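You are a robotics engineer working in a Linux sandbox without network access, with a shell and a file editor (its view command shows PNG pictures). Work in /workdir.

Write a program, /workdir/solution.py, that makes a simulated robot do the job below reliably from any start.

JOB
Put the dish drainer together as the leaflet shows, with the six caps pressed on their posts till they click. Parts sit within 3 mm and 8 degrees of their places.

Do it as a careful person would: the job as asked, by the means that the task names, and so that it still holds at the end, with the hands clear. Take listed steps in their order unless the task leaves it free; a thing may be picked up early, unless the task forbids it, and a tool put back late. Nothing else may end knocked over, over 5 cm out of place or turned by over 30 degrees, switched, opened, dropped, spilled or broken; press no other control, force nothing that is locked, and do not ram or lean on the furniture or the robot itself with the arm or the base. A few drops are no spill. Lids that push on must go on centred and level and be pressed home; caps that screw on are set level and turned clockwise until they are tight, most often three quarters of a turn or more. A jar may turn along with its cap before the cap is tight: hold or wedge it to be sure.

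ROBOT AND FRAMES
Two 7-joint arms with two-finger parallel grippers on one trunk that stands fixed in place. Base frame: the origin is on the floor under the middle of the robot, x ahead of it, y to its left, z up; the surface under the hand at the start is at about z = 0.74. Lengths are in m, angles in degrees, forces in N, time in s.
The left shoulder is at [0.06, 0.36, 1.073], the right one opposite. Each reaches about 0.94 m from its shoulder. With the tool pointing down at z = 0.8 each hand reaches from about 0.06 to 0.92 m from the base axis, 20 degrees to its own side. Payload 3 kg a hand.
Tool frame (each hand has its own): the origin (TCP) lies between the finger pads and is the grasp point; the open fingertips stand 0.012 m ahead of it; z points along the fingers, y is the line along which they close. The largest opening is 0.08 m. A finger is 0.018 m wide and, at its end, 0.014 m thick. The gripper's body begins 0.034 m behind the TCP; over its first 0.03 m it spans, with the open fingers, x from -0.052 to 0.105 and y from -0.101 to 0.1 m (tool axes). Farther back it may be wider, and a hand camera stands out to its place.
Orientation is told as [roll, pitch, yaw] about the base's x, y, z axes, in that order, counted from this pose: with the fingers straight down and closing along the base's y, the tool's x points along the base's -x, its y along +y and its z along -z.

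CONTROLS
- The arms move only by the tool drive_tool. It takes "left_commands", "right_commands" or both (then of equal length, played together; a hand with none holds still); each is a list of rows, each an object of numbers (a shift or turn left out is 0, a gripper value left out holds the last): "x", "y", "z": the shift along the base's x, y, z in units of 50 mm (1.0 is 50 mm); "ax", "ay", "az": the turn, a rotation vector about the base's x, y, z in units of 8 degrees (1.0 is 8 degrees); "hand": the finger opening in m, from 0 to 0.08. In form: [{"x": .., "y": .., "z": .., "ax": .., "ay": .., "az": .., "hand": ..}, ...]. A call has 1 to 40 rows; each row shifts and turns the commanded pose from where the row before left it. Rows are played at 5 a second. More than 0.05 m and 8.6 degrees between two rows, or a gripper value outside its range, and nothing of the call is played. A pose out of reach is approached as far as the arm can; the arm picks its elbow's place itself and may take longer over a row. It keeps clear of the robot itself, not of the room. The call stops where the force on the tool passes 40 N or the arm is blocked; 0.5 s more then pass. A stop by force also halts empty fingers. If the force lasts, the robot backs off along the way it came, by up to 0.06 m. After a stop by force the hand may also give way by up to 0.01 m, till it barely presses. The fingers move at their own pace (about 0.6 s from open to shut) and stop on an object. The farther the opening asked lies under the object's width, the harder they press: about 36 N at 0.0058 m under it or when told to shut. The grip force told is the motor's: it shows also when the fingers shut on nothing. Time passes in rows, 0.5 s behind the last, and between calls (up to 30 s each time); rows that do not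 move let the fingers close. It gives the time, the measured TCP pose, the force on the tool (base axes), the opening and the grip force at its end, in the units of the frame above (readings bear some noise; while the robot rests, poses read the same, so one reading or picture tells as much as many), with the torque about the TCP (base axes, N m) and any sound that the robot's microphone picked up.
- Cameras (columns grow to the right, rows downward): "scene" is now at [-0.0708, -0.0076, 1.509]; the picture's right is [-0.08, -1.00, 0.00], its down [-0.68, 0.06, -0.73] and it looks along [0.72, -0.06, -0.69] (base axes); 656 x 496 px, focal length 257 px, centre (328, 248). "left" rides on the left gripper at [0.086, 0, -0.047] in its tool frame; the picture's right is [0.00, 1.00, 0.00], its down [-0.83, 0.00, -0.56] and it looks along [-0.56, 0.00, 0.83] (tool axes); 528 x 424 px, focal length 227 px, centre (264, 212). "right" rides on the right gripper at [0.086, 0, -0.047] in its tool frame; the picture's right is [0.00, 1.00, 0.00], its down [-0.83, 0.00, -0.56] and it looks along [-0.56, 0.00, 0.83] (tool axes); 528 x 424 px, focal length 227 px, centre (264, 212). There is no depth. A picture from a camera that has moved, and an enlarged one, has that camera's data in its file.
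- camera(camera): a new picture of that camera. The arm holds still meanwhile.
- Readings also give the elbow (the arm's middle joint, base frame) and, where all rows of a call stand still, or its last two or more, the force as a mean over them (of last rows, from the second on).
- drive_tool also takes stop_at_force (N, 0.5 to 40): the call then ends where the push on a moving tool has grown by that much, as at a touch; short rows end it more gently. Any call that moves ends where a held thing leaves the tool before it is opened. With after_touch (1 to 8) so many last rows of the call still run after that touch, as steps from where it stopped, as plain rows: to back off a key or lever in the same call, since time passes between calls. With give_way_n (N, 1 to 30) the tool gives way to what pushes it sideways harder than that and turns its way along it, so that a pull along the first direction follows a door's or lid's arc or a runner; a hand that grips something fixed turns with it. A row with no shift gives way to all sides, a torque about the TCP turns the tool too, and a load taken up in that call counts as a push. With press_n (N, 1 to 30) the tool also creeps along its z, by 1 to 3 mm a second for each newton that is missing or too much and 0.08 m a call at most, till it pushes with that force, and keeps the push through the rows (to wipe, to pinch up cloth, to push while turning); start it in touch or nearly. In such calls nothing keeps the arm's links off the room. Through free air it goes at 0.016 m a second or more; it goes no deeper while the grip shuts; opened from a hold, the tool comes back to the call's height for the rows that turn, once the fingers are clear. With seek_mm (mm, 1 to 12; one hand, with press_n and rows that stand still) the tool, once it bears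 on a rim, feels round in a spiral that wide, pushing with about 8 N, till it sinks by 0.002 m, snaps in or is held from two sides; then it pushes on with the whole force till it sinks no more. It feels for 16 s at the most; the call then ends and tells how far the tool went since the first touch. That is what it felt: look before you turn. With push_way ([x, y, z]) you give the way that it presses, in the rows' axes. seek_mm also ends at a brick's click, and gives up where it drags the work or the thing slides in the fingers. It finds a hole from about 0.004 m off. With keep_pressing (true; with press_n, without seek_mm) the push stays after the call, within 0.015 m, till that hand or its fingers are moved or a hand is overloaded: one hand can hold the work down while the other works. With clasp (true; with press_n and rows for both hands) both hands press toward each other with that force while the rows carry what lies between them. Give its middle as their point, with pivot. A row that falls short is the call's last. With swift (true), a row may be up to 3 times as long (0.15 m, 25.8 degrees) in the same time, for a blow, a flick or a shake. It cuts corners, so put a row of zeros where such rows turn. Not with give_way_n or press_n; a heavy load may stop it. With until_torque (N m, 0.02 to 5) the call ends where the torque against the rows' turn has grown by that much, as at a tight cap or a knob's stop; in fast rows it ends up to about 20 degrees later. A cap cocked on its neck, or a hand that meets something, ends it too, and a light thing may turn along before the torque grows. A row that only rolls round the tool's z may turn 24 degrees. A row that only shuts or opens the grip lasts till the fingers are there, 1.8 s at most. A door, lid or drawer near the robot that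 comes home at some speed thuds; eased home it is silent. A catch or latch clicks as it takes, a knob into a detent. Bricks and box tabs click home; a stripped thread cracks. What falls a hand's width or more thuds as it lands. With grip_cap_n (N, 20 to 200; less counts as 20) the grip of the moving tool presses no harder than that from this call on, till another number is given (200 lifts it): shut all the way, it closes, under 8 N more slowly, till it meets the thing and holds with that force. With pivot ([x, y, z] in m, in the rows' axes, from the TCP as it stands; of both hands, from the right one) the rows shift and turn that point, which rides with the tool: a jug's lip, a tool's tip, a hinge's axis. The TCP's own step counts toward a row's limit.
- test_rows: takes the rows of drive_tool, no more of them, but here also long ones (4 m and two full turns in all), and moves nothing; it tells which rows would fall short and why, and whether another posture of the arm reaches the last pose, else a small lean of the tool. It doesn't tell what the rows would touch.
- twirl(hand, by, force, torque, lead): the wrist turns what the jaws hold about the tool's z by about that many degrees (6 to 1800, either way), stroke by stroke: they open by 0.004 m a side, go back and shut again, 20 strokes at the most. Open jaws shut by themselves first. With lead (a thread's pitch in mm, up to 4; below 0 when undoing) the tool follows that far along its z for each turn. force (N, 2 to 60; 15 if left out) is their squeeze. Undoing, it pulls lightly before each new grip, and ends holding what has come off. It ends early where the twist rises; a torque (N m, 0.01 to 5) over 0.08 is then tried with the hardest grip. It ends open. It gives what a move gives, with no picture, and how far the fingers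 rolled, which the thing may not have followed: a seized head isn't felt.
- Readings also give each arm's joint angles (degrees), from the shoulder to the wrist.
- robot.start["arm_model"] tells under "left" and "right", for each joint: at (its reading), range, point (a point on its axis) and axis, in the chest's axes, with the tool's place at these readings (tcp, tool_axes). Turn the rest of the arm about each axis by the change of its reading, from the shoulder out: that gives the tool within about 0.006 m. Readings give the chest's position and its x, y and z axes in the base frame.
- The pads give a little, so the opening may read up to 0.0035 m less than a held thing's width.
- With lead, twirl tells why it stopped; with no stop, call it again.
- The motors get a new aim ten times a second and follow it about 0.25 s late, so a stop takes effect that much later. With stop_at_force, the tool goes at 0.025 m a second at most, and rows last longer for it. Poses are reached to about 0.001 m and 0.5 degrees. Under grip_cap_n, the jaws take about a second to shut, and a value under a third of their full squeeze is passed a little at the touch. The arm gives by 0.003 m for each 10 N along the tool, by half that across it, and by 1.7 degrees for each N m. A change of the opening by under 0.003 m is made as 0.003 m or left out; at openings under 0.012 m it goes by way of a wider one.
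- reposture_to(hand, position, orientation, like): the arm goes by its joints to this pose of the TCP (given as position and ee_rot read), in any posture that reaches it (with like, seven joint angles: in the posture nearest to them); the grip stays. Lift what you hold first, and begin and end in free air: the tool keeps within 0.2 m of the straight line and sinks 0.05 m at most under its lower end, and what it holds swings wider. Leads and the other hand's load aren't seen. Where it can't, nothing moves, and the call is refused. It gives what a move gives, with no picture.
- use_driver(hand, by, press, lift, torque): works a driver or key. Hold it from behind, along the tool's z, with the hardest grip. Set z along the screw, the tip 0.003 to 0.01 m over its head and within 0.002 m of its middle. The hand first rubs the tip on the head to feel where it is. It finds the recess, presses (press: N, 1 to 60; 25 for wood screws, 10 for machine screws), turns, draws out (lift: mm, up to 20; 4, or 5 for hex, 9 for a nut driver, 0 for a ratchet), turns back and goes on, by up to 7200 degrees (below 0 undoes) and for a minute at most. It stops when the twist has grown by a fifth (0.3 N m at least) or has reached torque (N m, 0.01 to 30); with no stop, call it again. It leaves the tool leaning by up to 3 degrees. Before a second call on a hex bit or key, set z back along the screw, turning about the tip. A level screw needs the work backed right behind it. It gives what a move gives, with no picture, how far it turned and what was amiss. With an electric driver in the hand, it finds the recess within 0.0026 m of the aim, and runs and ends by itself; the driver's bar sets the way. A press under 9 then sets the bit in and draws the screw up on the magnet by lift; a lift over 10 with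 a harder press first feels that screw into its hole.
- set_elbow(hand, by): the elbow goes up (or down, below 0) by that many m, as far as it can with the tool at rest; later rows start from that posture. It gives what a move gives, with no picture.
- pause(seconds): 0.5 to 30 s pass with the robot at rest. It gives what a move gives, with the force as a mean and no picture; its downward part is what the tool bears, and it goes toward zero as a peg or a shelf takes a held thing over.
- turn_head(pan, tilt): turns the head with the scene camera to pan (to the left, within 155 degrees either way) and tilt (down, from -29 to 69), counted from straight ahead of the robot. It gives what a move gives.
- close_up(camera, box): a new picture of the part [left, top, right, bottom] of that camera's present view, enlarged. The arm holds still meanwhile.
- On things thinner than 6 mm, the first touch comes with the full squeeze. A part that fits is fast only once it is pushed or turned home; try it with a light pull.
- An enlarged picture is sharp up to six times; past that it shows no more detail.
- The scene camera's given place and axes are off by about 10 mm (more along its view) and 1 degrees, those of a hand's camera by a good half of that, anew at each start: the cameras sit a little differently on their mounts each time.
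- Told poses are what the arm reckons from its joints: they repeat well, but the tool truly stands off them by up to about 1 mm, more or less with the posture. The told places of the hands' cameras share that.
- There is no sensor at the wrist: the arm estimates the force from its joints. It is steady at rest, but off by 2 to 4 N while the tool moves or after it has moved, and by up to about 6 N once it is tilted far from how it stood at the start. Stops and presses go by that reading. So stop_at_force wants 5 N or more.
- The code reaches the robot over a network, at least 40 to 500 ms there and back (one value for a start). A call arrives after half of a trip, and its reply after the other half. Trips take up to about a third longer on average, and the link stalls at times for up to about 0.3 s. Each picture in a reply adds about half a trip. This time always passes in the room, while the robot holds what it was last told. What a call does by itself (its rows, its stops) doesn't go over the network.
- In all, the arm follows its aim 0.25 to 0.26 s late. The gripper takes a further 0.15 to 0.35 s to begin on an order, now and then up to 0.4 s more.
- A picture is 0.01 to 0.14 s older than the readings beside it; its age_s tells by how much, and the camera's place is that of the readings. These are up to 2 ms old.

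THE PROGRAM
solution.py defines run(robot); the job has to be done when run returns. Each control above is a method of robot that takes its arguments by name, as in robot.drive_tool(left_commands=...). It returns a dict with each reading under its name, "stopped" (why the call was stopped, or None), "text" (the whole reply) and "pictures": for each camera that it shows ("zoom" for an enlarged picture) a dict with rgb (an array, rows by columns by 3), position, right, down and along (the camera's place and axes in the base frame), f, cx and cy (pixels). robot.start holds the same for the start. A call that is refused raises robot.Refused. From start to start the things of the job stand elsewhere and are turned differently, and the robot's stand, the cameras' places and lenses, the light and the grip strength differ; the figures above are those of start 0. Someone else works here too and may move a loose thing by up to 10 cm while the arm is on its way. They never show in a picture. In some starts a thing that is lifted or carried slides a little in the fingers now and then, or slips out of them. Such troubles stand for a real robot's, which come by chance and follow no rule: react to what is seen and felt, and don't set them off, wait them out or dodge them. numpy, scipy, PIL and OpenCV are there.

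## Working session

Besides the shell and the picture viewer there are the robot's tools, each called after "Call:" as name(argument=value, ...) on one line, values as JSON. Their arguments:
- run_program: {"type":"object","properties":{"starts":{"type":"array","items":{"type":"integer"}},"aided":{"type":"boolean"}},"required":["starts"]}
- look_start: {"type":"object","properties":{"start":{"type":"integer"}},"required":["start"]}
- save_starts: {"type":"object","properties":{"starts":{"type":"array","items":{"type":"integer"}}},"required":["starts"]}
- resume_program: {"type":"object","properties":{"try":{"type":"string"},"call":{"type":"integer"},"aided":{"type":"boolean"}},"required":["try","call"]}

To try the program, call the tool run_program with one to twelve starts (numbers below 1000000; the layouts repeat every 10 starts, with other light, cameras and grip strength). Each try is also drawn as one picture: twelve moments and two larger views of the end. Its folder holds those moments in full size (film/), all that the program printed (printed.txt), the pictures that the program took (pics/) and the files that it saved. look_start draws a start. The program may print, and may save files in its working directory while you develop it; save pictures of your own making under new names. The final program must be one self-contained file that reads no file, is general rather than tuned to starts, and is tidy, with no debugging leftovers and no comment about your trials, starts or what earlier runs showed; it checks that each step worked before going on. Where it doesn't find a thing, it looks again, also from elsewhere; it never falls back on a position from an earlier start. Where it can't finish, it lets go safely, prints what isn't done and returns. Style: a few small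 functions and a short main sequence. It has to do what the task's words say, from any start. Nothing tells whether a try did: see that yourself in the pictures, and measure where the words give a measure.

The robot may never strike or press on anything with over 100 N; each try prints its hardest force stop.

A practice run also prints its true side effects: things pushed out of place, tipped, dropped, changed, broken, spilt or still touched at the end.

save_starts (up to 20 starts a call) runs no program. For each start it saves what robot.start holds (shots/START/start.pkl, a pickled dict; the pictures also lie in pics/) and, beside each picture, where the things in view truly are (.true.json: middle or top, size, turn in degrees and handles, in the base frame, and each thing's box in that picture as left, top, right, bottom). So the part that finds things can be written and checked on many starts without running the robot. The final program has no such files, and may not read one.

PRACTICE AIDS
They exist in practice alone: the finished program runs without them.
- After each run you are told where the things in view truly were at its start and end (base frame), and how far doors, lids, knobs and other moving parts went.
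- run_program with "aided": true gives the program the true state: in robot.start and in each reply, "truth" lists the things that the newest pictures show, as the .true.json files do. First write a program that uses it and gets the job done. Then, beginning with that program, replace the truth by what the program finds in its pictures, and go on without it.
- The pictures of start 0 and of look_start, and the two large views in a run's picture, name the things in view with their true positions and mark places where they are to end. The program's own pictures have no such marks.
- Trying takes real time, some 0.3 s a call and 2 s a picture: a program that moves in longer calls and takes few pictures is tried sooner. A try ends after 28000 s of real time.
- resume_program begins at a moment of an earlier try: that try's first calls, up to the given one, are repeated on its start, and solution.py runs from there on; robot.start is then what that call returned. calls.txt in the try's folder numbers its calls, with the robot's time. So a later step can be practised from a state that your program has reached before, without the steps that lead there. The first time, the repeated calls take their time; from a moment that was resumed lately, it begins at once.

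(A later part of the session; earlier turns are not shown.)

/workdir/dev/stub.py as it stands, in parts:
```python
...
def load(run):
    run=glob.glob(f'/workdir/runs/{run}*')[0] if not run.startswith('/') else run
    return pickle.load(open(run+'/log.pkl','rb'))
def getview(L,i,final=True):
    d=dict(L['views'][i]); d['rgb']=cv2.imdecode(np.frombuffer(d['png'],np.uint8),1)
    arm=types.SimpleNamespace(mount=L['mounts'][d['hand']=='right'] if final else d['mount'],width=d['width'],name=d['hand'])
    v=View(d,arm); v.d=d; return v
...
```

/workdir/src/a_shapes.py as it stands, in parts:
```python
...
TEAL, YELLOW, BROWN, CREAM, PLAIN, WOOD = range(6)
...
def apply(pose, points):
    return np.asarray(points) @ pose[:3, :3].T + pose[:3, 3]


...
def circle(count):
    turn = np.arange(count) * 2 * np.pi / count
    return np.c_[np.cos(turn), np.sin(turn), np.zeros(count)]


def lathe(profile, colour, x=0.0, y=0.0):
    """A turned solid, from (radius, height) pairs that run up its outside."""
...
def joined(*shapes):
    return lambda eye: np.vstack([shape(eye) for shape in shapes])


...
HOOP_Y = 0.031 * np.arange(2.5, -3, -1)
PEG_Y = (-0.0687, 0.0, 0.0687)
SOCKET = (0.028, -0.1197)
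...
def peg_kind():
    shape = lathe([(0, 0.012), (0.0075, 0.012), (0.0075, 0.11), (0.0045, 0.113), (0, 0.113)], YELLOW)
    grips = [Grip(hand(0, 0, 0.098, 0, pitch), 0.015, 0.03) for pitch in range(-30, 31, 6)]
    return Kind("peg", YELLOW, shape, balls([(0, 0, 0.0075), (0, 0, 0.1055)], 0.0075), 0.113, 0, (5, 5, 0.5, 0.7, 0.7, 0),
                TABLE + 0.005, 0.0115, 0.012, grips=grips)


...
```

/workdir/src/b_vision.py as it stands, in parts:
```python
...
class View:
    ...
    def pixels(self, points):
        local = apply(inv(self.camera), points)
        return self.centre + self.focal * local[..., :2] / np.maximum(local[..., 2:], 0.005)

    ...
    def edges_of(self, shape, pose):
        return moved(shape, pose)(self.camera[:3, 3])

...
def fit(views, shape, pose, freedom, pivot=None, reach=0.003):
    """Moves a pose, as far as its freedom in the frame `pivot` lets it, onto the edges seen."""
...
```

```bash
cd /workdir; cat src/f_survey.py src/g_steps.py src/z_run.py; cat dev/hooks.py dev/resume.py dev/build.sh dev/show.py dev/stub.py dev/t6.py dev/t7.py
```

```text
# ---------------------------------------------------------------- the first look round

SLIGHT = np.arange(-9, 10, 3)


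def usual_yaws(kind):
    if not kind.period:
        return [0]
    return range(0, 180, 10) if kind is HOLDER else SLIGHT + 90 * (kind is HOOP)


def all_yaws(kind):
    return range(0, kind.period or 1, 4 if kind.body[:, :2].max() > 0.1 else 8)


def collect(bench, views, wanted, centre, half, yaws=usual_yaws):
    """Adds what is still missing of the wanted {kind: number}; true if nothing is missing then."""
    for kind, count in wanted.items():
        missing = count - len(bench.all(kind))
        if missing > 0:
            others = bench.all(MAT) if kind is MAT else bench.others(None)
            bench.parts += find(views, kind, centre, half, yaws(kind), missing, others)
    return all(len(bench.all(kind)) >= count for kind, count in wanted.items())


def survey(bench, arm, views, wanted, centre, half):
    """Finds the wanted parts; where these views don't show them all, it looks from elsewhere."""
    if collect(bench, views, wanted, centre, half):
        return
    for x, y, yaw in ((-0.05, 0.1, -30), (-0.05, -0.1, 30), (0.05, 0, 0)):
        views = tour(bench, arm, np.r_[centre[:2], TABLE] + (x, y, 0), 0.33, [(yaw, 0)])
        if collect(bench, views, wanted, centre, half) or collect(bench, views, wanted, centre, half + 0.1, all_yaws):
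            return
    raise Trouble("not found: " + ", ".join(k.name for k, count in wanted.items() if len(bench.all(k)) < count))


def table_edge(views, guess):
    """An edge of the table, as a pose on it with x pointing inward."""
    points, way = along([(0, -0.12, 0), (0, 0.12, 0)], 0.008)
    rows = edge_rows(points, way, (1, 0, 0), 1, 0, WOOD)
    shifts = np.outer(np.arange(-0.08, 0.08, 0.002), guess[:3, 0])
    score, pose = search(views, lambda eye: rows, [guess @ frame(yaw=yaw) for yaw in SLIGHT], shifts, 0.004)[0]
    if score < 0.25:
        raise Trouble("the table's edge is not found")
    return pose


def survey_side(bench, arm, landmarks, wanted):
    """Calibrates one hand's camera on the landmarks of its side, then finds the other parts there."""
    guess = np.array([0.72, 0.33 * arm.side, TABLE])
    views = tour(bench, arm, guess, 0.36, [(0, 0)])
    survey(bench, arm, views, landmarks, guess, 0.28)
    parts = sorted(bench.all(*landmarks), key=lambda part: part.pose[0, 3])[:3]
    middle = np.mean([part.middle for part in parts], axis=0)
    if arm is bench.right:
        arm.wall = table_edge(views, frame(middle[0], middle[1] - 0.2, TABLE, 90))[1, 3] - 0.028
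    angles = [(-90, 35), (-90, 0), (-45, 0), (0, 20), (0, -15), (45, 0), (80, 20)]
    views = tour(bench, arm, middle, 0.22, [(yaw * arm.side, pitch) for yaw, pitch in angles])
    calibrate(arm, views, parts)
    bench.parts = [part for part in bench.parts if part.kind not in landmarks or part in parts]
    centre = (middle[0] + 0.08, middle[1] + 0.04 * (arm is bench.right), TABLE)
    views = views[3:4] + tour(bench, arm, centre, 0.33, [(-25, 0), (20, 0)])
    survey(bench, arm, views, landmarks | wanted, centre, 0.26)


def survey_all(bench):
    """Finds every part, and gives the table's front edge."""
    for arm in bench.arms:
        arm.drive(arm.home)
    survey_side(bench, bench.right, {HOOP: 6}, {CAP: 6, MAT: 1})
    survey_side(bench, bench.left, {PLATE_RAIL: 2, CUP_RAIL: 1}, {PEG: 3, HOLDER: 1, DIVIDER: 1, MAT: 2})
    middle = np.mean([mat.middle for mat in bench.all(MAT)], axis=0)
    survey(bench, bench.left, tour(bench, bench.left, middle, 0.26, [(-40, 0), (0, 0)]), {PAN: 1}, middle, 0.15)
    front = frame(middle[0] - 0.2, middle[1], TABLE)
    return table_edge(tour(bench, bench.left, front[:3, 3], 0.26, [(0, 25)]), front)


# ---------------------------------------------------------------- handling one part

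@dataclass(eq=False)
class Place:
    kind: Kind
    pose: np.ndarray    # in the pan's frame
    seat: object        # the edges, in the pan's frame, that tell best where it is
    final: bool = True


def in_sight(bench, part, shape, others=None):
    """A shape in a part's frame, without what the other parts near it hide."""
    spheres = [body_at(other.kind, inv(part.pose) @ other.pose) + (0, 0, 0, 0.003 * other.held) for other in others or bench.others(part)
               if other.kind is not PAN and distance(other.pose, part.pose) < 0.22]
    return unhidden(shape, np.vstack([np.zeros((0, 4)), *spheres]))


def drainer(bench):
    """The edges of the pan and of the rails on it, in the pan's frame."""
    pan = bench.pan
    rails = [rail for rail in bench.mounted() if rail.kind in RAILS]
    return joined(in_sight(bench, pan, joined(PAN.shape, PAN.outline)),
                  *(moved(in_sight(bench, rail, rail.shape), inv(pan.pose) @ rail.pose) for rail in rails))


def follow_pan(bench, views):
    """Measures the drainer again; it lies loose on the table."""
    pose, sure = snap(views, drainer(bench), bench.pan.pose, (2, 2, 0.3, 0, 0, 0.5))
    log('  pan', desc(inv(bench.pan.pose) @ pose), round(sure, 2))
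    bench.set_pan(pose)


def follow(bench, part, views):
    """Measures a loose part again, and what stands close to it."""
    before = part.pose
    pose, sure = near_guess(views, part.kind, before)
    log('  follow', [v.id for v in views], desc(inv(before) @ pose), round(sure, 2))
    if sure < 0.3:
        raise Trouble(f"the {part.kind.name} is not where it was")
    part.pose = pose
    for other in bench.loose(MAT, HOOP, CAP, PEG):
        if other is not part and gap(other.body, part.body) < 0.06:
            pose, sure = fit(views, other.shape, other.pose, np.minimum(other.kind.freedom, (2, 2, 0.3, 0.5, 0.5, 0.5)))
            other.pose = pose if sure > 0.5 else other.pose


def pick(bench, part, way):
    arm, grip = way.arm, way.grip
    part.pose = part.pose @ way.turn
    arm.opening = grip.opening
    travel(bench, arm, raised(part.pose @ grip.start, 0.05))
    views = [arm.look()]
    follow(bench, part, views)
    if crowding(arm, part.pose @ grip.start, grip.shutting, bench.obstacles(part) - (0, 0, 0, 0.001)) == np.inf:
        raise Trouble(f"the {part.kind.name} is too tight to take this way")
    arm.drive(raised(part.pose @ grip.start, 0.022))
    if not arm.drive(part.pose @ grip.start, stop_at_force=10):
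        raise Trouble(f"the fingers met something at the {part.kind.name}")
    views.append(arm.look(part.body))
    part.pose, sure = fit(views, part.shape, part.pose, part.kind.freedom, reach=0.002)
    offset = inv(arm.pose) @ part.pose @ grip.pose
    log('  grasp', views[-1].id, desc(offset), round(sure, 2))
    arm.fingers(0.0)
    pitch = Rotation.from_matrix(offset[:3, :3]).as_rotvec()[1]
    arm.load, arm.grip, part.held = part, grip, True
    arm.hold = twist([offset[0, 3], 0, offset[2, 3], 0, pitch, 0]) @ inv(grip.pose)
    log('  width', arm.width)
    if not arm.holding():
        raise Trouble(f"the fingers missed the {part.kind.name}")
    arm.drive(raised(arm.aim, max(part.kind.hidden, 0) + 0.008), pace=0.006)


def sight(bench, arm, place, first):
    """Measures the place and the part in the fingers together; gives the place's pose."""
    part, goal = arm.load, bench.pan.pose @ place.pose
    views = [arm.look()]
    part.pose = arm.pose @ arm.hold
    follow_pan(bench, views)
    low = part.kind.body[part.kind.body[:, 2] < 0.02]
    views.append(arm.look(np.vstack([apply(pose, low[:, :3]) for pose in (goal, arm.pose @ arm.hold)])))
    seat, sure = fit(views, in_sight(bench, bench.pan, place.seat, [part]), bench.pan.pose, (0.5, 0.5, 0.02, 0, 0, 0.1), goal, 0.0015)
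    log('  seat', [v.id for v in views], desc(inv(bench.pan.pose @ place.pose) @ seat @ place.pose), round(sure, 2))
    tight, sure = fit(views, part.kind.shape, arm.pose @ arm.hold, (0.02, 1, 0.02, 1, 0.05, 1), arm.pose)
    loose, also = fit(views, part.kind.shape, tight, (2, 1, 2, 1, 2, 1), arm.pose)
    log('  hold', desc(inv(arm.pose) @ tight @ inv(arm.hold)), round(sure, 2), 'loose',
        desc(inv(arm.pose) @ loose @ inv(tight) @ arm.pose), round(also, 2))
    arm.hold = inv(arm.pose) @ (loose if also > sure + 0.08 else tight)
    return seat @ place.pose


def lower(arm, tool, lead):
    """Lowers the hand to a tool pose as long as the part yields; tells how far short it ends."""
    for _ in range(3):
        before = arm.pose[2, 3] - tool[2, 3]
        arrived = arm.drive(at_height(arm.aim, tool[2, 3] - 0.001), pace=0.002 if lead < 0.03 else 0.004, stop_at_force=10)
        short = arm.pose[2, 3] - tool[2, 3]
        log('  short', round(short * 1e3, 1), (arm.pose[:2, 3] - tool[:2, 3]) * 1e3, force(arm))
        if arrived or short < 0.002 or short > min(before, lead) - 0.001:
            break
    return short


def insert(bench, arm, place):
    """Brings the held part over its place and lowers it in, feeling for the hole."""
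    kind, grip = arm.load.kind, arm.grip
    way = best_way(arm, kind, bench.pan.pose @ place.pose, inv(arm.hold), [grip.loose], bench.obstacles(arm.load), kind.drop)
    if way is None:
        raise Trouble(f"the {kind.name} can't be put in as it is held")
    turn, drop = way.turn, way.height
    lead = kind.lead * place.final
    log('  way', round(way.cost, 1), drop, tdesc(bench.pan.pose @ place.pose @ turn @ inv(arm.hold)))
    travel(bench, arm, raised(bench.pan.pose @ place.pose @ turn @ inv(arm.hold), lead + 0.008))
    for attempt, shift in enumerate([(0, 0), (0, 0), (0.001, 0), (-0.001, 0), (0, 0.001), (0, -0.001)]):
        if not arm.holding():
            raise Trouble(f"the {kind.name} has slipped out")
        tool = sight(bench, arm, place, attempt == 0) @ frame(*shift) @ turn @ inv(arm.hold)
        log('  correct', desc(inv(raised(tool, lead + 0.008)) @ arm.aim))
        arm.drive(raised(tool, lead + 0.004))
        if lower(arm, raised(tool, drop), lead - drop) < max(0.002, lead - drop - 0.004):
            return tool
        arm.drive(raised(tool, lead + 0.008), pace=0.006)
    raise Trouble(f"the {kind.name} does not go in")


def press(arm, depth):
    """Pushes down step by step; true as soon as something snaps."""
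    for _ in range(round(depth / 0.002)):
        if "snap" in arm.text or "click" in arm.text:
            break
        arm.drive(raised(arm.aim, -0.002))
        log('   press', round(arm.pose[2, 3] * 1e3, 1), force(arm))
    return "snap" in arm.text or "click" in arm.text


def release(bench, arm, pose):
    part, top = arm.load, apply(pose, arm.load.kind.body[:, :3])[:, 2].max()
    arm.drive(at_height(arm.aim, arm.pose[2, 3]))
    arm.fingers(arm.grip.loose)
    part.pose, part.held, arm.load = pose, False, None
    arm.drive(at_height(arm.aim, max(top + 0.035, arm.aim[2, 3] + 0.03)), pace=0.012)


def inspect(bench, arm, part, place):
    """How high a part stands over its place."""
    views = [arm.look()]
    follow_pan(bench, views)
    views.append(arm.look(part.body))
    goal = bench.pan.pose @ place.pose
    heights = np.outer(np.arange(0, part.kind.lead + 0.001, 0.001), UP)
    pose = search(views, part.shape, [goal], heights, 0.001)[0][1]
    part.pose, sure = fit(views, in_sight(bench, part, part.shape), pose, (0.3, 0.3, 2, 1, 1, 1), reach=0.002)
    log('  inspect', [v.id for v in views], desc(inv(goal) @ part.pose), round(sure, 2))
    return part.pose[2, 3] - goal[2, 3]


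def move(bench, part, way, place):
    arm = way.arm
    log(part.kind.name, arm.name, 'call', _calls[0], 'cost', round(way.cost, 1), tdesc(part.pose @ way.turn @ way.grip.start), way.grip.opening)
    pick(bench, part, way)
    insert(bench, arm, place)
    if part.kind is CAP and place.final:
        press(arm, 0.014)
    release(bench, arm, bench.pan.pose @ place.pose)
    inspect(bench, arm, part, place)
    if place.final:
        part.place = place.pose


def draw_forward(bench, rail):
    """Slides a rail away from the tall parts behind it, under the fingertips."""
    arm, obstacles = bench.left, bench.obstacles(rail)
    rail.pose = rail.pose @ frame(yaw=180 * (abs(heading(rail.pose)) > 90))
    touches = [hand(0, y, 0.014 + tip_depth(pitch), 0, pitch) for pitch in (-20, -12, 0) for y in (0, 0.012, 0.025)]
    touch = max(touches, key=lambda touch: arm.room(rail.pose @ touch, 0.06, obstacles))
    log('draw', tdesc(touch), arm.room(rail.pose @ touch, 0.06, obstacles))
    arm.opening = 0.06
    travel(bench, arm, raised(rail.pose @ touch, 0.04))
    follow(bench, rail, [arm.look()])
    arm.drive(raised(rail.pose @ touch, 0.005))
    arm.drive(raised(rail.pose @ touch, -0.002), pace=0.002)
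    rail.pose = rail.pose @ frame(-0.07)
    arm.drive(raised(rail.pose @ touch, -0.002), pace=0.006, press_n=8, push_way=[0, 0, -1])
    arm.drive(raised(arm.aim, 0.06))
    follow(bench, rail, [arm.look()])


def easiest(bench, parts, place):
    """Of these parts, the one that is easiest to bring to a place, and the way to take it."""
    best = None, None
    for part in parts:
        way = plan(bench, part, part.pose, bench.pan.pose @ place.pose, place.kind.drop, best[1].cost if best[1] else np.inf)
        best = (part, way) if way else best
    return best


def mount(bench, place):
    for _ in range(4):
        parts = sorted(bench.loose(place.kind), key=lambda part: part.pose[0, 3])
        rail = place.kind in (PLATE_RAIL, CUP_RAIL)
        part, way = easiest(bench, parts[:1] if rail else parts, place)
        if way:
            return move(bench, part, way, place)
        if rail:
            draw_forward(bench, parts[0])
        elif place.kind is CAP:
            move(bench, *easiest(bench, parts, RELAY), RELAY)
        else:
            break
    raise Trouble(f"no way to put the {place.kind.name} in")


def pull_pan(bench, edge):
    """Draws the pan to the table's front, where both arms reach all of it."""
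    arm, pan = bench.left, bench.pan
    hook = hand(-0.091, 0.005, 0.011 + tip_depth(-15), 0, -15)
    goal = frame(edge[0, 3] + 0.09, pan.pose[1, 3], pan.pose[2, 3], heading(pan.pose))
    arm.opening = 0.05
    travel(bench, arm, raised(pan.pose @ frame(0.008) @ hook, 0.05))
    follow_pan(bench, [arm.look()])
    arm.drive(raised(pan.pose @ frame(0.008) @ hook, 0.015))
    if not arm.drive(pan.pose @ frame(0.008) @ hook, stop_at_force=10):
        raise Trouble("the fingers met something in the pan")
    arm.drive(goal @ hook, pace=0.008)
    arm.drive(goal @ frame(0.006) @ hook, raised(goal @ frame(0.006) @ hook, 0.06), pace=0.015)
    pan.pose = goal
    pan.pose, sure = near_guess(tour(bench, arm, pan.middle, 0.24, [(-30, 10)]), PAN, goal)
    log('pulled', desc(inv(goal) @ pan.pose), sure)


def places():
    """All places, in the leaflet's order."""
    rails = [Place(kind, frame(x, RAIL_Y, SHOULDER), PAN.shape) for kind, x in zip((PLATE_RAIL, PLATE_RAIL, CUP_RAIL), RAIL_X)]
    rear, middle, front = (moved(place.kind.shape, place.pose) for place in rails)
    return [*rails,
            *(Place(CAP, frame(x, y, RAIL_TOP), pin(x, y, RAIL_TOP)) for x, y in POSTS),
            *(Place(HOOP, frame(RAIL_X[0] / 2, RAIL_Y + y, RAIL_TOP - 0.012), joined(rear, middle)) for y in HOOP_Y),
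            *(Place(PEG, frame(RAIL_X[2], RAIL_Y + y, RAIL_TOP - 0.012), front) for y in PEG_Y),
            Place(HOLDER, frame(*SOCKET, PAN_FLOOR), PAN.shape),
            Place(DIVIDER, frame(*SOCKET, PAN_FLOOR + 0.003), moved(HOLDER.shape, frame(*SOCKET, PAN_FLOOR)))]


RELAY = Place(CAP, frame(RAIL_X[2], RAIL_Y - 0.034, RAIL_TOP), moved(CUP_RAIL.shape, frame(RAIL_X[2], RAIL_Y, SHOULDER)), False)


def run(robot):
    bench = Bench(robot)
    if not restore(bench):
        pull_pan(bench, survey_all(bench))
    for place in places()[len(bench.mounted()):]:
        checkpoint(bench)
        mount(bench, place)


# ================================================================ dev hooks
import pickle as _pickle, time as _time, traceback as _tb, types as _types
np.set_printoptions(precision=2, suppress=True, linewidth=200)
def desc(p): return np.r_[p[:3,3]*1e3,Rotation.from_matrix(p[:3,:3]).as_euler('xyz',degrees=True)]
def tdesc(p): return desc(p@np.diag([-1.,1,-1,1]))
_LOG={'views':[],'states':[]}
_calls=[0]
class _Spy:
    def __init__(s,r): s._r=r; s.start=r.start; s.Refused=r.Refused
    def __getattr__(s,n):
        f=getattr(s._r,n)
        def g(**k):
            _calls[0]+=1
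            r=f(**k)
            if r.get('stopped'): print('   call',_calls[0],'t',r.get('clock'),'STOP',str(r['stopped'])[15:70])
            t=r['text'].lower()
            for w in ('click','thud','crack','sound','heard'):
                if w in t: i=t.index(w); print('   call',_calls[0],'SOUND',r.get('heard')); break
            return r
        return g
_vinit=View.__init__
def _vi(s,picture,arm):
    _vinit(s,picture,arm); s.id=len(_LOG['views'])
    d={k:v for k,v in picture.items() if k!='rgb'}; d['png']=cv2.imencode('.png',picture['rgb'])[1].tobytes()
    d.update(hand=arm.name,width=arm.width,mount=arm.mount,call=_calls[0],hold=arm.hold if arm.load else None,
             parts=[(p.kind.name,p.pose,p.place,p is arm.load) for p in _B[0].parts])
    _LOG['views'].append(d)
View.__init__=_vi
_B=[None]
_binit=Bench.__init__
def _bi(s,robot): _binit(s,robot); _B[0]=s
Bench.__init__=_bi
_cal=calibrate
def calibrate(arm,views,parts):
    try: _cal(arm,views,parts)
    finally: print('cal',arm.name,[v.id for v in views],desc(inv(MOUNT)@arm.mount),np.array([[support([v],p.shape,p.pose) for p in parts] for v in views]).mean(1))
_run=run
def run(robot):
    t=_time.time()
    try: _run(_Spy(robot))
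    except Exception: print(_tb.format_exc())
    finally:
        _LOG['parts']=[(p.kind.name,p.pose,p.place) for p in _B[0].parts]
        _LOG['mounts']=[a.mount for a in _B[0].arms]
        _pickle.dump(_LOG,open('log.pkl','wb')); print('calls',_calls[0],'views',len(_LOG['views']),'real',round(_time.time()-t))
def log(*a): print(*a)
_RESUME=None
def checkpoint(bench):
    _LOG['states'].append(dict(call=_calls[0],parts=[(p.kind.name,p.pose.tolist(),None if p.place is None else p.place.tolist()) for p in bench.parts],
        arms=[dict(mount=a.mount.tolist(),bias=a.bias.tolist(),aim=a.aim.tolist(),wall=float(a.wall),opening=float(a.opening)) for a in bench.arms]))
def restore(bench):
    if _RESUME is None: return False
    K={k.name:k for k in (PLATE_RAIL,CUP_RAIL,CAP,HOOP,PEG,HOLDER,DIVIDER,PAN,MAT)}
    bench.parts=[Part(K[n],np.array(p),None if q is None else np.array(q)) for n,p,q in _RESUME['parts']]
    for a,d in zip(bench.arms,_RESUME['arms']):
        for k,v in d.items(): setattr(a,k,np.array(v) if isinstance(v,list) else v)
    bench.left.robot.start.setdefault('pictures',{})
    for h in ('left','right'): bench.left.robot.start['pictures'][h]=dict(f=226.8,rgb=np.zeros((424,528,3)))
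    _calls[0]=_RESUME['call']
    return True
def force(arm): return arm.text[arm.text.index(arm.name+'_ft'):].split('\n')[0].split(':')[1]
# resume.py RUN n : writes dev/state.py (a hook) for the checkpoint with n parts mounted
import sys,pickle,glob
L=pickle.load(open(glob.glob(f'/workdir/runs/{sys.argv[1]}*')[0]+'/log.pkl','rb'))
s=[s for s in L['states'] if sum(p[2] is not None for p in s['parts'])==int(sys.argv[2])][0]
open('/workdir/dev/state.py','w').write('_RESUME='+repr(s)+'\n'); print('call',s['call'])
#!/bin/bash
# build.sh [hookfile...] : concatenates src into solution.py, optionally with dev hooks
cd /workdir
cat src/[a-z]_*.py > solution.py
for h in "$@"; do cat dev/$h.py >> solution.py; done
python3 -m py_compile solution.py && wc -l solution.py
# show.py RUN ids [cols] [raw] : overlays of the parts as known at the NEXT view
exec(open('/workdir/dev/stub.py').read())
L=load(sys.argv[1]); ims=[]; mode=sys.argv[4] if len(sys.argv)>4 else ''
for i in map(int,sys.argv[2].split(',')):
    v=getview(L,i); j=i+1
    while j<len(L['views']) and L['views'][j]['call']==L['views'][j-1]['call']+1: j+=1
    nxt=L['views'][j] if j<len(L['views']) and mode!='final' else None
    E=nxt['parts'] if nxt else L['parts']; items=[]
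    for e in E:
        p=Part(KINDS[e[0]],e[1])
        if nxt and e[3] and v.d['hold'] is not None: p.pose=v.tool@nxt['hold']
        items.append((p.shape,p.pose))
    im=overlay(v,[] if mode=='raw' else items); cv2.putText(im,f"{i} c{v.d['call']}",(5,18),0,.6,(0,255,255),2); ims.append(im)
sheet(ims,int(sys.argv[3]) if len(sys.argv)>3 else 3)
import sys,types,pickle,glob,json,time,numpy as np,cv2
exec(''.join(open(f).read() for f in sorted(glob.glob('/workdir/src/[a-z]_*.py'))),globals())
np.set_printoptions(precision=2,suppress=True,linewidth=180)
def mkarm(cal=(0,)*6,w=.08):
    c=np.array(cal)*1e-3
    return types.SimpleNamespace(mount=MOUNT@twist(np.r_[c[:3],-c[3:]]),width=w,name='x')
exec(open('/workdir/dev/draw.py').read(),globals())
KINDS={k.name:k for k in (PLATE_RAIL,CUP_RAIL,CAP,HOOP,PEG,HOLDER,DIVIDER,PAN,MAT)}
def load(run):
    run=glob.glob(f'/workdir/runs/{run}*')[0] if not run.startswith('/') else run
    return pickle.load(open(run+'/log.pkl','rb'))
def getview(L,i,final=True):
    d=dict(L['views'][i]); d['rgb']=cv2.imdecode(np.frombuffer(d['png'],np.uint8),1)
    arm=types.SimpleNamespace(mount=L['mounts'][d['hand']=='right'] if final else d['mount'],width=d['width'],name=d['hand'])
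    v=View(d,arm); v.d=d; return v
def getparts(entries): return [Part(KINDS[e[0]],e[1],e[2]) for e in entries]
def tdesc(p): return desc(p@np.diag([-1.,1,-1,1]))
exec(open('/workdir/dev/t7.py').read().split("if __name__")[0])
for r in sys.argv[1].split(','):
    L=load(r); b=mkbench(L)
    if r=='009_start0': b.pan.pose[1,3]=-.063
    if r=='009_start1': b.right.wall=-.71
    b.pan.pose[0,3]=.542+float(sys.argv[2])
    for pl in places():
        t=time.time(); goal=b.pan.pose@pl.pose
        if len(sys.argv)>3 and pl.kind.name not in sys.argv[3]: 
            p=b.loose(pl.kind)[0]; p.pose=goal; p.place=pl.pose; continue
        best=None; parts=sorted(b.loose(pl.kind),key=lambda p:p.pose[0,3])
        for p in parts[:1 if 'rail' in pl.kind.name else 6]:
            w=plan(b,p,p.pose,goal,pl.kind.drop,best[0].cost if best else np.inf)
            if w: best=(w,p)
        if best:
            w,p=best; g=w.grip
            w2=best_way(w.arm,pl.kind,goal,g.pose,[g.loose],b.obstacles(p),pl.kind.drop)
            print(pl.kind.name,round(w.cost,1),w.arm.name,tdesc(p.pose@w.turn@g.start).round(),round(g.opening,3),tdesc(goal@w2.turn@g.pose).round(),round(w2.height,3),round(time.time()-t,1))
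        else: p=parts[0]; print(pl.kind.name,'NONE',desc(p.pose).round(),round(time.time()-t,1))
        p.pose=goal; p.place=pl.pose
exec(open('/workdir/dev/stub.py').read())
def mkbench(L):
    st=pickle.load(open('shots/0/start.pkl','rb')); b=Bench(types.SimpleNamespace(start=st)); b.parts=getparts(L['parts']); b.right.wall=L.get('wall',-.65); return b
def why(arm,tool,opening,b,skip):
    out=[]
    for h in (0,.012,.025,.045,.07):
        pose=raised(tool,h)
        for p in b.parts:
            if p is skip: continue
            o=p.body; local=apply(inv(pose),o[:,:3]); boxes=np.vstack([PALM,finger_boxes(opening)])
            d=norm(np.maximum(np.maximum(boxes[:,0]-local[:,None],local[:,None]-boxes[:,1]),0),axis=2)-o[:,3:]
            out.append((round(d.min()*1e3,1),p.kind.name,int(d.min(0).argmin()),h))
        w=arm.wrist(pose); _,r,low=apply(pose,PALM_CORNERS).min(0)
        out+= [(round((low-TABLE-.006)*1e3,1),'table',0,h),(round((r-arm.wall)*1e3,1),'wall',0,h),(round((w[1]-.08-arm.wall)*1e3,1),'wristwall',0,h)]
    return sorted(out)[:2], round(arm.spare_reach(tool),3), round(arm.wound(tool))
if __name__=='__main__':
    L=load('009_start1'); b=mkbench(L); b.right.wall=-.71; b.pan.pose[0,3]=.632
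    for p in b.parts: print(p.kind.name,desc(p.pose).round())
    p=sorted(b.all(PLATE_RAIL),key=lambda p:p.pose[0,3])[0]
    for g in p.kind.grips[:4]:
        for t in turns(p.kind): print(tdesc(p.pose@t@g.pose).round(),why(b.left,p.pose@t@g.pose,g.opening,b,p))
    for x in RAIL_X:
      for g in p.kind.grips[:2]:
        for t in turns(p.kind):
            T=b.pan.pose@frame(x,RAIL_Y,SHOULDER)@t@g.pose; print(tdesc(T).round(),why(b.left,T,g.width+.01,b,p))
    p=sorted(b.all(CAP),key=lambda p:p.pose[1,3])[0]
    for g in p.kind.grips[4:9:2]:
        for t in turns(p.kind)[::2]: print(tdesc(p.pose@t@g.pose).round(),why(b.right,p.pose@t@g.pose,g.opening,b,p))
```

```bash
cd /workdir; sed -i 's/PEG_Y = (-0.0687, 0.0, 0.0687)/PEG_Y = (-0.066, 0.0, 0.066)/' src/a_shapes.py; ls runs; grep -n -A14 '^peg' runs/019*/printed.txt | head -90; tail -5 runs/019*/calls.txt
```

```text
002_start1
003_start0
004_start0
005_start0
006_start0
007_start0
008_start0
009_start0
009_start1
010_start12
010_start13
010_start14
010_start15
010_start16
010_start17
010_start18
010_start19
011_start15
012_start1
013_start15
014_start15
015_start15
016_start15
017_start15
018_start15
019_start15
119:peg left call 356 cost 0.4 [790.74 317.02 842.9   -0.19  -0.09 -45.  ] 0.03
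120-TEST 16 0.7 {'stopped': None, 'text': 'every row is in reach', 'every row is in reach': ''}
121-TEST 13 0.2 {'stopped': None, 'text': 'every row is in reach', 'every row is in reach': ''}
122-  follow [48] [-1.39 -3.05  0.17  0.04  0.32  0.  ] 0.71
123-  grasp 49 [ 0.17  0.65 -0.97 -0.08  0.42  0.21] 0.6
124-  width 0.0143
125-  way 0.1 0.0 [566.78  59.12 872.38   0.    -0.42 -45.4 ]
126-TEST 11 0.5 {'stopped': None, 'text': 'every row is in reach', 'every row is in reach': ''}
127-  pan [-0.39 -1.48  0.5  -0.   -0.    0.18] 0.52
128-  seat [50, 51] [ 0.51  0.38  0.   -0.   -0.    0.08] 0.6
129-  hold [-0.    0.09 -0.   -0.34 -0.    0.02] 0.66 loose [ 1.05  0.11 -0.86  0.13 -0.75  0.  ] 0.73
130-  correct [ 0.96  1.29  0.29 -0.24  0.1   0.21]
131-   call 369 t 629.2 STOP 7 (left hand): the force on the tool changed by as much
132-  short 11.1 [1.33 0.64]  [1.1, 0.6, 1.7]
133-  pan [-0.18  0.04  0.23 -0.   -0.   -0.02] 0.52
--
160:peg left call 395 cost 0.5 [793.61 416.57 844.52   0.84  -1.38  29.99] 0.03
161-TEST 13 0.3 {'stopped': None, 'text': 'every row is in reach', 'every row is in reach': ''}
162-  follow [62] [-2.3  -0.58  0.31 -0.98  1.01  0.  ] 0.75
163-  grasp 63 [ 0.29 -0.43 -0.55  0.06  0.12  0.16] 0.74
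164-  width 0.0145
165-  way 0.1 0.0 [566.6  125.66 873.81   0.    -0.12 -30.12]
166-TEST 12 0.4 {'stopped': None, 'text': 'every row is in reach', 'every row is in reach': ''}
167-  pan [-0.66  0.53  0.08 -0.   -0.   -0.09] 0.52
168-  seat [64, 65] [ 0.1  -0.02 -0.    0.   -0.   -0.06] 0.56
169-  hold [0.   0.19 0.   0.24 0.01 0.01] 0.67 loose [-0.28  0.03  0.21  0.01  0.29  0.  ] 0.63
170-  correct [-0.14 -0.14 -0.    0.25 -0.1  -0.11]
171-  short -1.0 [0.19 0.11]  [1.8, 0.6, 0.9]
172-  pan [ 0.08 -0.3  -0.03  0.   -0.    0.08] 0.46
173-  inspect [66, 67] [ 0.17  0.35 -1.47 -0.34 -0.27 -0.  ] 0.81
174:peg left call 412 cost 0.2 [790.35 366.81 844.15   0.59  -1.38 -15.  ] 0.03
175-TEST 11 0.4 {'stopped': None, 'text': 'every row is in reach', 'every row is in reach': ''}
176-  follow [68] [ 0.6  -1.84  0.1  -0.87  0.25  0.02] 0.63
177-  grasp 69 [ 1.02  0.36 -1.16 -0.02  0.71 -0.03] 0.51
178-  width 0.0143
179-  way 0.1 0.0 [566.82 194.24 873.27   0.    -0.71 -30.13]
180-TEST 10 0.3 {'stopped': None, 'text': 'every row is in reach', 'every row is in reach': ''}
181-  pan [-0.29  0.21  0.17 -0.   -0.   -0.08] 0.49
182-  seat [70, 71] [-0.4   0.44 -0.    0.   -0.    0.  ] 0.48
183-  hold [ 0.    0.22  0.   -0.19  0.01 -0.02] 0.6 loose [ 0.24  0.04 -0.07  0.03  0.15  0.  ] 0.6
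184-  correct [-0.69 -0.08 -0.07 -0.15 -0.1  -0.09]
185-   call 424 t 691.9 STOP 6 (left hand): the force on the tool changed by as much
186-  short 11.3 [ 1.44 -0.71]  [-3.1, -1.0, 1.5]
187-  pan [-0.12 -0.1   0.02  0.   -0.    0.07] 0.51
188-  seat [72, 73] [-0.28  0.44 -0.    0.   -0.   -0.04] 0.52
470 712.5 s camera
471 712.8 s close_up
472 713.9 s drive_tool
473 715.7 s drive_tool
474 716.8 s drive_tool
```

```bash
cd /workdir; python3 dev/show.py 019 49,51,63,65 2 ; python3 dev/resume.py 019 15; awk 'NR>=335 && NR<=385' runs/019*/calls.txt | tr '\n' ';'
```

```text
call 356
335 555.2 s test_rows;336 561.1 s drive_tool;337 561.2 s camera;338 562.3 s drive_tool;339 563.9 s drive_tool;340 564.0 s close_up;341 565.6 s drive_tool;342 567.2 s drive_tool;343 567.4 s test_rows;344 572.9 s drive_tool;345 573.1 s camera;346 573.4 s close_up;347 574.6 s drive_tool;348 577.2 s drive_tool;349 578.1 s drive_tool;350 579.5 s drive_tool;351 580.8 s drive_tool;352 580.9 s camera;353 581.2 s close_up;354 581.5 s test_rows;355 587.5 s drive_tool;356 587.5 s camera;357 588.6 s drive_tool;358 590.2 s drive_tool;359 590.3 s close_up;360 592.0 s drive_tool;361 593.6 s drive_tool;362 593.8 s test_rows;363 599.4 s drive_tool;364 599.4 s camera;365 599.7 s close_up;366 600.9 s drive_tool;367 603.5 s drive_tool;368 604.5 s drive_tool;369 606.0 s drive_tool;370 607.4 s drive_tool;371 607.4 s camera;372 607.8 s close_up;373 608.3 s test_rows;374 612.3 s drive_tool;375 612.3 s test_rows;376 615.7 s drive_tool;377 615.8 s camera;378 616.8 s drive_tool;379 618.5 s drive_tool;380 618.5 s close_up;381 620.2 s drive_tool;382 621.7 s drive_tool;383 621.9 s test_rows;384 625.8 s drive_tool;385 625.9 s camera;
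```

View /workdir/pics/t.png

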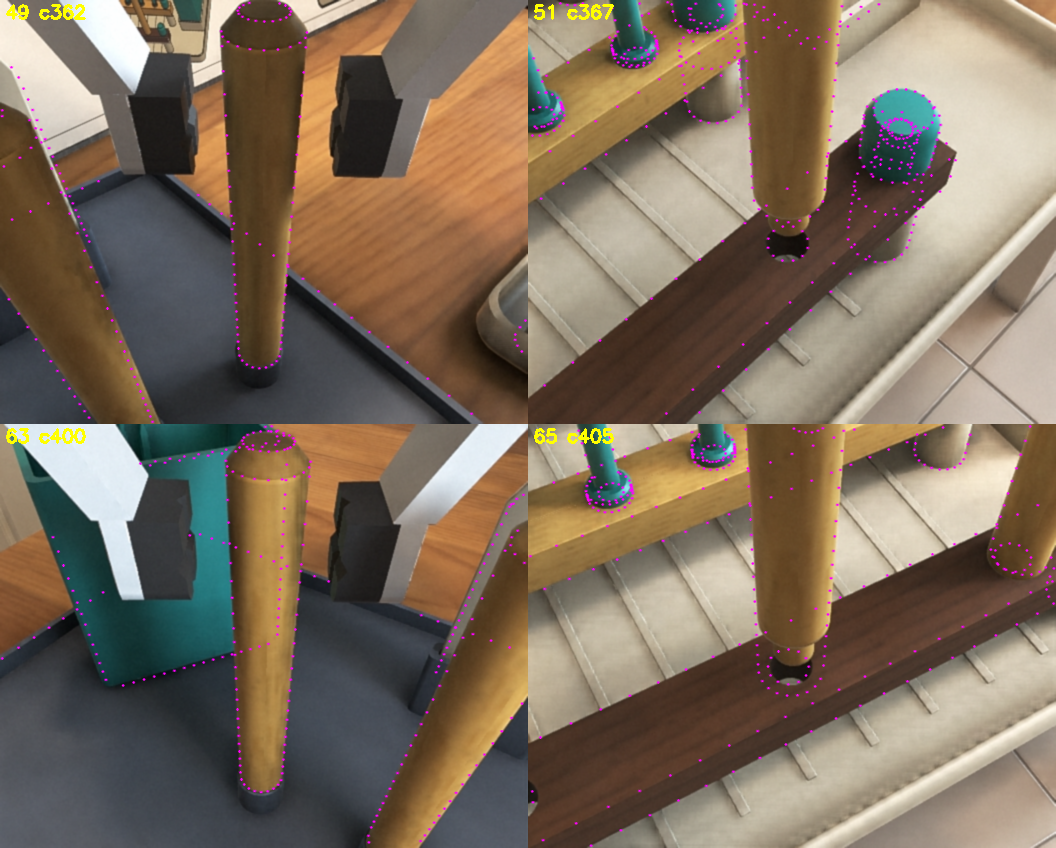

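```bash
cd /workdir; cat dev/dims.py dev/draw.py; cat > dev/t10.py <<'E'
exec(open('/workdir/dev/stub.py').read())
L=load('019')
ims=[]
for i in (51,65,71):
    v=getview(L,i); nxt=L['views'][i+1]; pose=v.tool@nxt['hold'] if nxt['hold'] is not None else v.tool@v.d['hold']
    sh=lathe([(0,0),(0.0035,0),(0.0045,0.001),(0.0045,0.012),(0.0065,0.012),(0.0075,0.0135),(0.0075,0.11),(0.0045,0.113),(0,0.113)],YELLOW)
    pose,s=fit([v,getview(L,i-1)],sh,pose,(2,1,0.3,1,2,1),v.tool); print(s)
    c=v.pixels(apply(pose,(0,0,.01))).astype(int)
    raw=v.d['rgb'][c[1]-60:c[1]+60,c[0]-60:c[0]+60]
    im=cv2.resize(raw,None,fx=4,fy=4,interpolation=cv2.INTER_CUBIC)[:,:,::-1].copy()
    im2=im.copy()
    for p in v.pixels(v.edges_of(sh,pose)[:,:3]): cv2.circle(im2,tuple(((p-c+60)*4).astype(int)),2,(255,0,255),-1)
    ims.append(np.vstack([im,im2]))
cv2.imwrite('pics/t.png',np.hstack(ims))
E
python3 dev/t10.py
```

```text
def fitdims(views,make,x0,pose,reaches=(.004,.003,.002,.001,.0007,.0007)):
    x=np.array(x0,float)
    for reach in reaches:
        J=[];r=[];W=[]
        for v in views:
            rows=v.edges_of(make(x),pose); keep=v.cells(v.pixels(rows[:,:3]))[2]
            pts,planes,sure=v.trace(rows,reach); m,px=misses(v,pts,planes)
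            cols=[]
            for k in range(len(x)):
                y=x.copy(); y[k]+=1e-6; rr=v.edges_of(make(y),pose)
                if len(rr)!=len(rows): cols=None;break
                cols.append((misses(v,rr[keep,:3],planes)[0]-m)/1e-6)
            if cols is None: continue
            J.append(np.array(cols).T); r.append(m); W.append(weights(m,px,sure,reach))
        J=np.vstack(J); r=np.concatenate(r); W=np.concatenate(W)
        x=x-np.linalg.solve((J.T*W)@J+1e3*np.eye(len(x)),(J.T*W)@r)
    print(x*1e3,support(views,make(x),pose)); return x
def overlay(v,items,k=1):
    im=np.clip(v.rgb[:,:,::-1],0,255).astype(np.uint8); im=cv2.resize(im,None,fx=k,fy=k,interpolation=cv2.INTER_CUBIC)
    for shape,pose in items:
        r=v.edges_of(shape,pose); uv=v.pixels(r[:,:3]); uv=uv[v.cells(uv)[2]]
        for u in uv: cv2.circle(im,(int(u[0]*k*16-8),int(u[1]*k*16-8)),11,(255,0,255),-1,cv2.LINE_AA,4)
    return np.ascontiguousarray(im[::-1,::-1])
def sheet(ims,cols=3,out='/workdir/pics/t.png'):
    ims=list(ims)
    while len(ims)%cols: ims.append(ims[0]*0)
    cv2.imwrite(out,np.vstack([np.hstack(ims[i:i+cols]) for i in range(0,len(ims),cols)]))
def desc(p): return np.r_[p[:3,3]*1e3,Rotation.from_matrix(p[:3,:3]).as_euler('xyz',degrees=True)]
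0.6047878
0.5643591
0.54316187
```

View /workdir/pics/t.png

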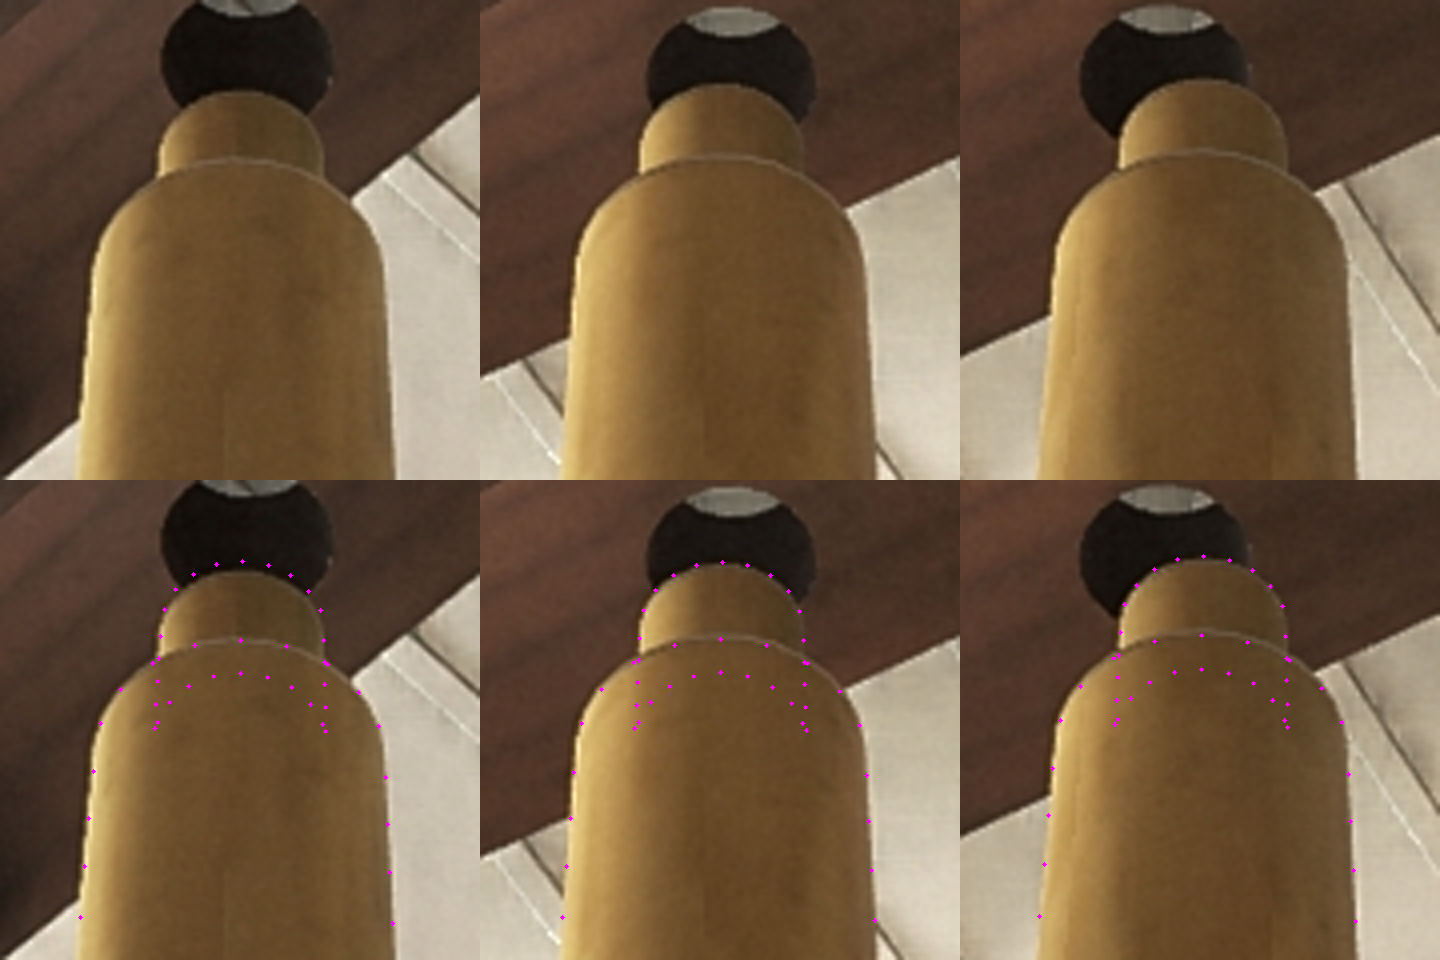

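```bash
cd /workdir; python3 - <<'E'
import re
p='src/a_shapes.py'; s=open(p).read()
s=s.replace("""    shape = lathe([(0, 0.012), (0.0075, 0.012), (0.0075, 0.11), (0.0045, 0.113), (0, 0.113)], YELLOW)
""","""    shape = joined(lathe([(0, 0), (0.0035, 0), (0.0045, 0.001), (0.0045, 0.006)], YELLOW),
                   lathe([(0, 0.012), (0.0075, 0.012), (0.0075, 0.11), (0.0045, 0.113), (0, 0.113)], YELLOW))
""")
open(p,'w').write(s)
p='src/g_steps.py'; s=open(p).read()
s=s.replace("(0.02, 1, 0.02, 1, 0.05, 1), arm.pose)","(0.3, 1, 0.02, 1, 0.5, 1), arm.pose)")
open(p,'w').write(s)
E
python3 dev/resume.py 019 15; sed -i "s/'call': 356/'call': 372/" dev/state.py; dev/build.sh hooks state
```

```text
call 356
1359 solution.py
```

Call:
resume_program(try="019_start15", call=372)

```text
start 15: the program ran to its end; ended at 731 s after 86 calls; force stops 0; side effects: none; picture: runs/020_start15/film.png
truly, at the start (base frame, m): plate rail middle [0.626, 0.426, 0.751], turned -93.0 degrees; plate rail middle [0.68, 0.423, 0.751], turned -93.0 degrees; cup rail middle [0.734, 0.42, 0.751], turned -93.0 degrees; plate hoop middle [0.635, -0.287, 0.791], turned -92.0 degrees; plate hoop middle [0.687, -0.289, 0.791], turned -92.0 degrees; plate hoop middle [0.739, -0.291, 0.791], turned -92.0 degrees; plate hoop middle [0.791, -0.293, 0.791], turned -92.0 degrees; plate hoop middle [0.843, -0.296, 0.791], turned -92.0 degrees; plate hoop middle [0.895, -0.298, 0.791], turned -92.0 degrees; cup peg middle [0.793, 0.417, 0.802], turned -93.0 degrees; cup peg middle [0.79, 0.367, 0.802], turned -93.0 degrees; cup peg middle [0.788, 0.317, 0.802], turned -93.0 degrees; cutlery holder middle [0.857, 0.504, 0.786], turned -125.0 degrees; cutlery divider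 middle [0.87, 0.358, 0.794], turned -93.0 degrees; post cap middle [0.616, -0.182, 0.752], turned -3.0 degrees; post cap middle [0.699, -0.147, 0.752], turned 59.0 degrees
truly, at the end (base frame, m): plate rail middle [0.717, 0.127, 0.779], turned -90.0 degrees; plate rail middle [0.639, 0.127, 0.779], turned -90.0 degrees; cup rail middle [0.566, 0.128, 0.779], turned -90.0 degrees; plate hoop middle [0.678, 0.173, 0.819], turned 180.0 degrees; plate hoop middle [0.678, 0.142, 0.819], turned 179.0 degrees; plate hoop middle [0.678, 0.111, 0.819], turned 180.0 degrees; plate hoop middle [0.678, 0.204, 0.819], turned -180.0 degrees; plate hoop middle [0.678, 0.08, 0.819], turned 180.0 degrees; plate hoop middle [0.678, 0.049, 0.819], turned 0.0 degrees; cup peg middle [0.566, 0.128, 0.83], turned -154.0 degrees; cup peg middle [0.567, 0.194, 0.829], turned -108.0 degrees; cup peg middle [0.566, 0.062, 0.83], turned -93.0 degrees; cutlery holder middle [0.668, -0.031, 0.789], turned -90.0 degrees; cutlery divider middle [0.667, -0.031, 0.801], turned -90.0 degrees; post cap middle [0.639, 0.23, 0.794], turned 86.0 degrees; post cap middle [0.716, 0.024, 0.794], turned 87.0 degrees
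6.7  125.98 873.57   0.    -0.02 -30.19]
  pan [-0.63  0.55  0.12 -0.   -0.   -0.04] 0.57
  seat [8, 9] [ 0.3   0.31 -0.    0.   -0.   -0.02] 0.61
  hold [ 0.17  0.26  0.    0.14  0.21 -0.01] 0.65 loose [-0.26  0.    0.25 -0.01  0.23  0.  ] 0.64
  correct [-0.53 -0.68 -0.13  0.11  0.15 -0.11]
  short -1.2 [-0.   -0.28]  [-1.2, -0.9, 1.9]
  pan [-0.05 -0.33  0.08 -0.   -0.    0.07] 0.5
  inspect [10, 11] [ 0.26  0.39 -1.22 -0.33 -0.29 -0.  ] 0.78
peg left call 407 cost 0.2 [790.98 366.62 844.15   0.75  -1.32 -15.  ] 0.03
  follow [12] [-0.54 -1.79  0.14 -0.96  0.22  0.02] 0.66
  grasp 13 [ 1.08  0.5  -1.16 -0.27  0.82 -0.06] 0.59
  width 0.0143
  way 0.1 0.0 [566.98 191.71 873.15   0.    -0.82 -30.16]
  pan [-0.4   0.27  0.07 -0.   -0.    0.03] 0.56
  seat [14, 15] [-0.01  0.39 -0.    0.   -0.    0.01] 0.49
  hold [ 0.12  0.31  0.   -0.17  0.33 -0.  ] 0.59 loose [-0.41  0.02  0.27  0.01  0.23  0.  ] 0.59
  correct [-0.48 -0.11  0.06 -0.18  0.35 -0.17]
  short -1.1 [0.75 0.05]  [1.8, 0.7, 3.0]
  pan [ 0.1  -0.09  0.08 -0.   -0.   -0.02] 0.54
  inspect [16, 17] [ 0.08  0.19  6.88 -0.38  0.52 -0.  ] 0.52
holder left call 424 cost 5.3 [ 823.49  528.16  824.09    0.      7.   -125.24] 0.016
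  follow [18] [1.92 2.05 0.31 0.   0.   0.16] 0.76
  grasp 19 [-0.79  0.   -0.65 -0.02 -0.15 -0.2 ] 0.77
  width 0.0028
  way 1.4 0.004 [622.44 -31.57 827.91   0.     7.15 -90.15]
  pan [ 0.3   0.51 -0.09  0.    0.    0.08] 0.34
  seat [20, 21] [ 0.06 -0.56  0.    0.   -0.   -0.02] 0.08
  hold [ 0.1   0.51  0.    0.25 -0.05 -0.4 ] 0.6 loose [-0.09 -0.01  0.16 -0.09  0.01 -0.04] 0.61
  correct [-0.06  0.05  0.1   0.3  -0.06 -0.35]
  short -0.3 [ 0.48 -0.11]  [1.1, -2.2, -0.3]
  pan [ 0.83 -0.13 -0.07  0.   -0.   -0.35] 0.33
  inspect [22, 23] [ 0.18  0.16 -0.1  -0.    1.11  0.01] 0.55
divider left call 441 cost 5.8 [871.98 356.17 826.22  -0.53 -12.78  -1.94] 0.062
  follow [24] [-0.31  2.02  1.27  0.38 -1.04 -3.48] 0.84
  grasp 25 [ 1.02  0.92 -0.64 -0.14 -0.91 -0.43] 0.77
  width 0.0451
  way 4.5 0.03 [666.85 -32.3  833.89   0.   -13.09  -0.41]
  pan [-0.6   0.05 -0.11 -0.    0.    0.04] 0.42
  seat [26, 27] [ 1.52  0.36  0.   -0.    0.   -0.  ] 0.49
  hold [ 0.03  0.24  0.   -0.52  0.48 -1.17] 0.79 loose [-0.49 -0.01  0.11 -0.21  0.45 -0.84] 0.79
  correct [ 0.88 -0.57 -0.27 -0.39  0.63 -0.96]
  short -1.2 [-0.25 -0.71]  [0.9, -0.6, 3.1]
  pan [ 0.35 -0.13 -0.05 -0.    0.   -0.32] 0.34
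  inspect [28, 29] [ 0.06  0.07  0.92 -0.58  0.81 -0.37] 0.68
calls 458 views 30 real 223
```

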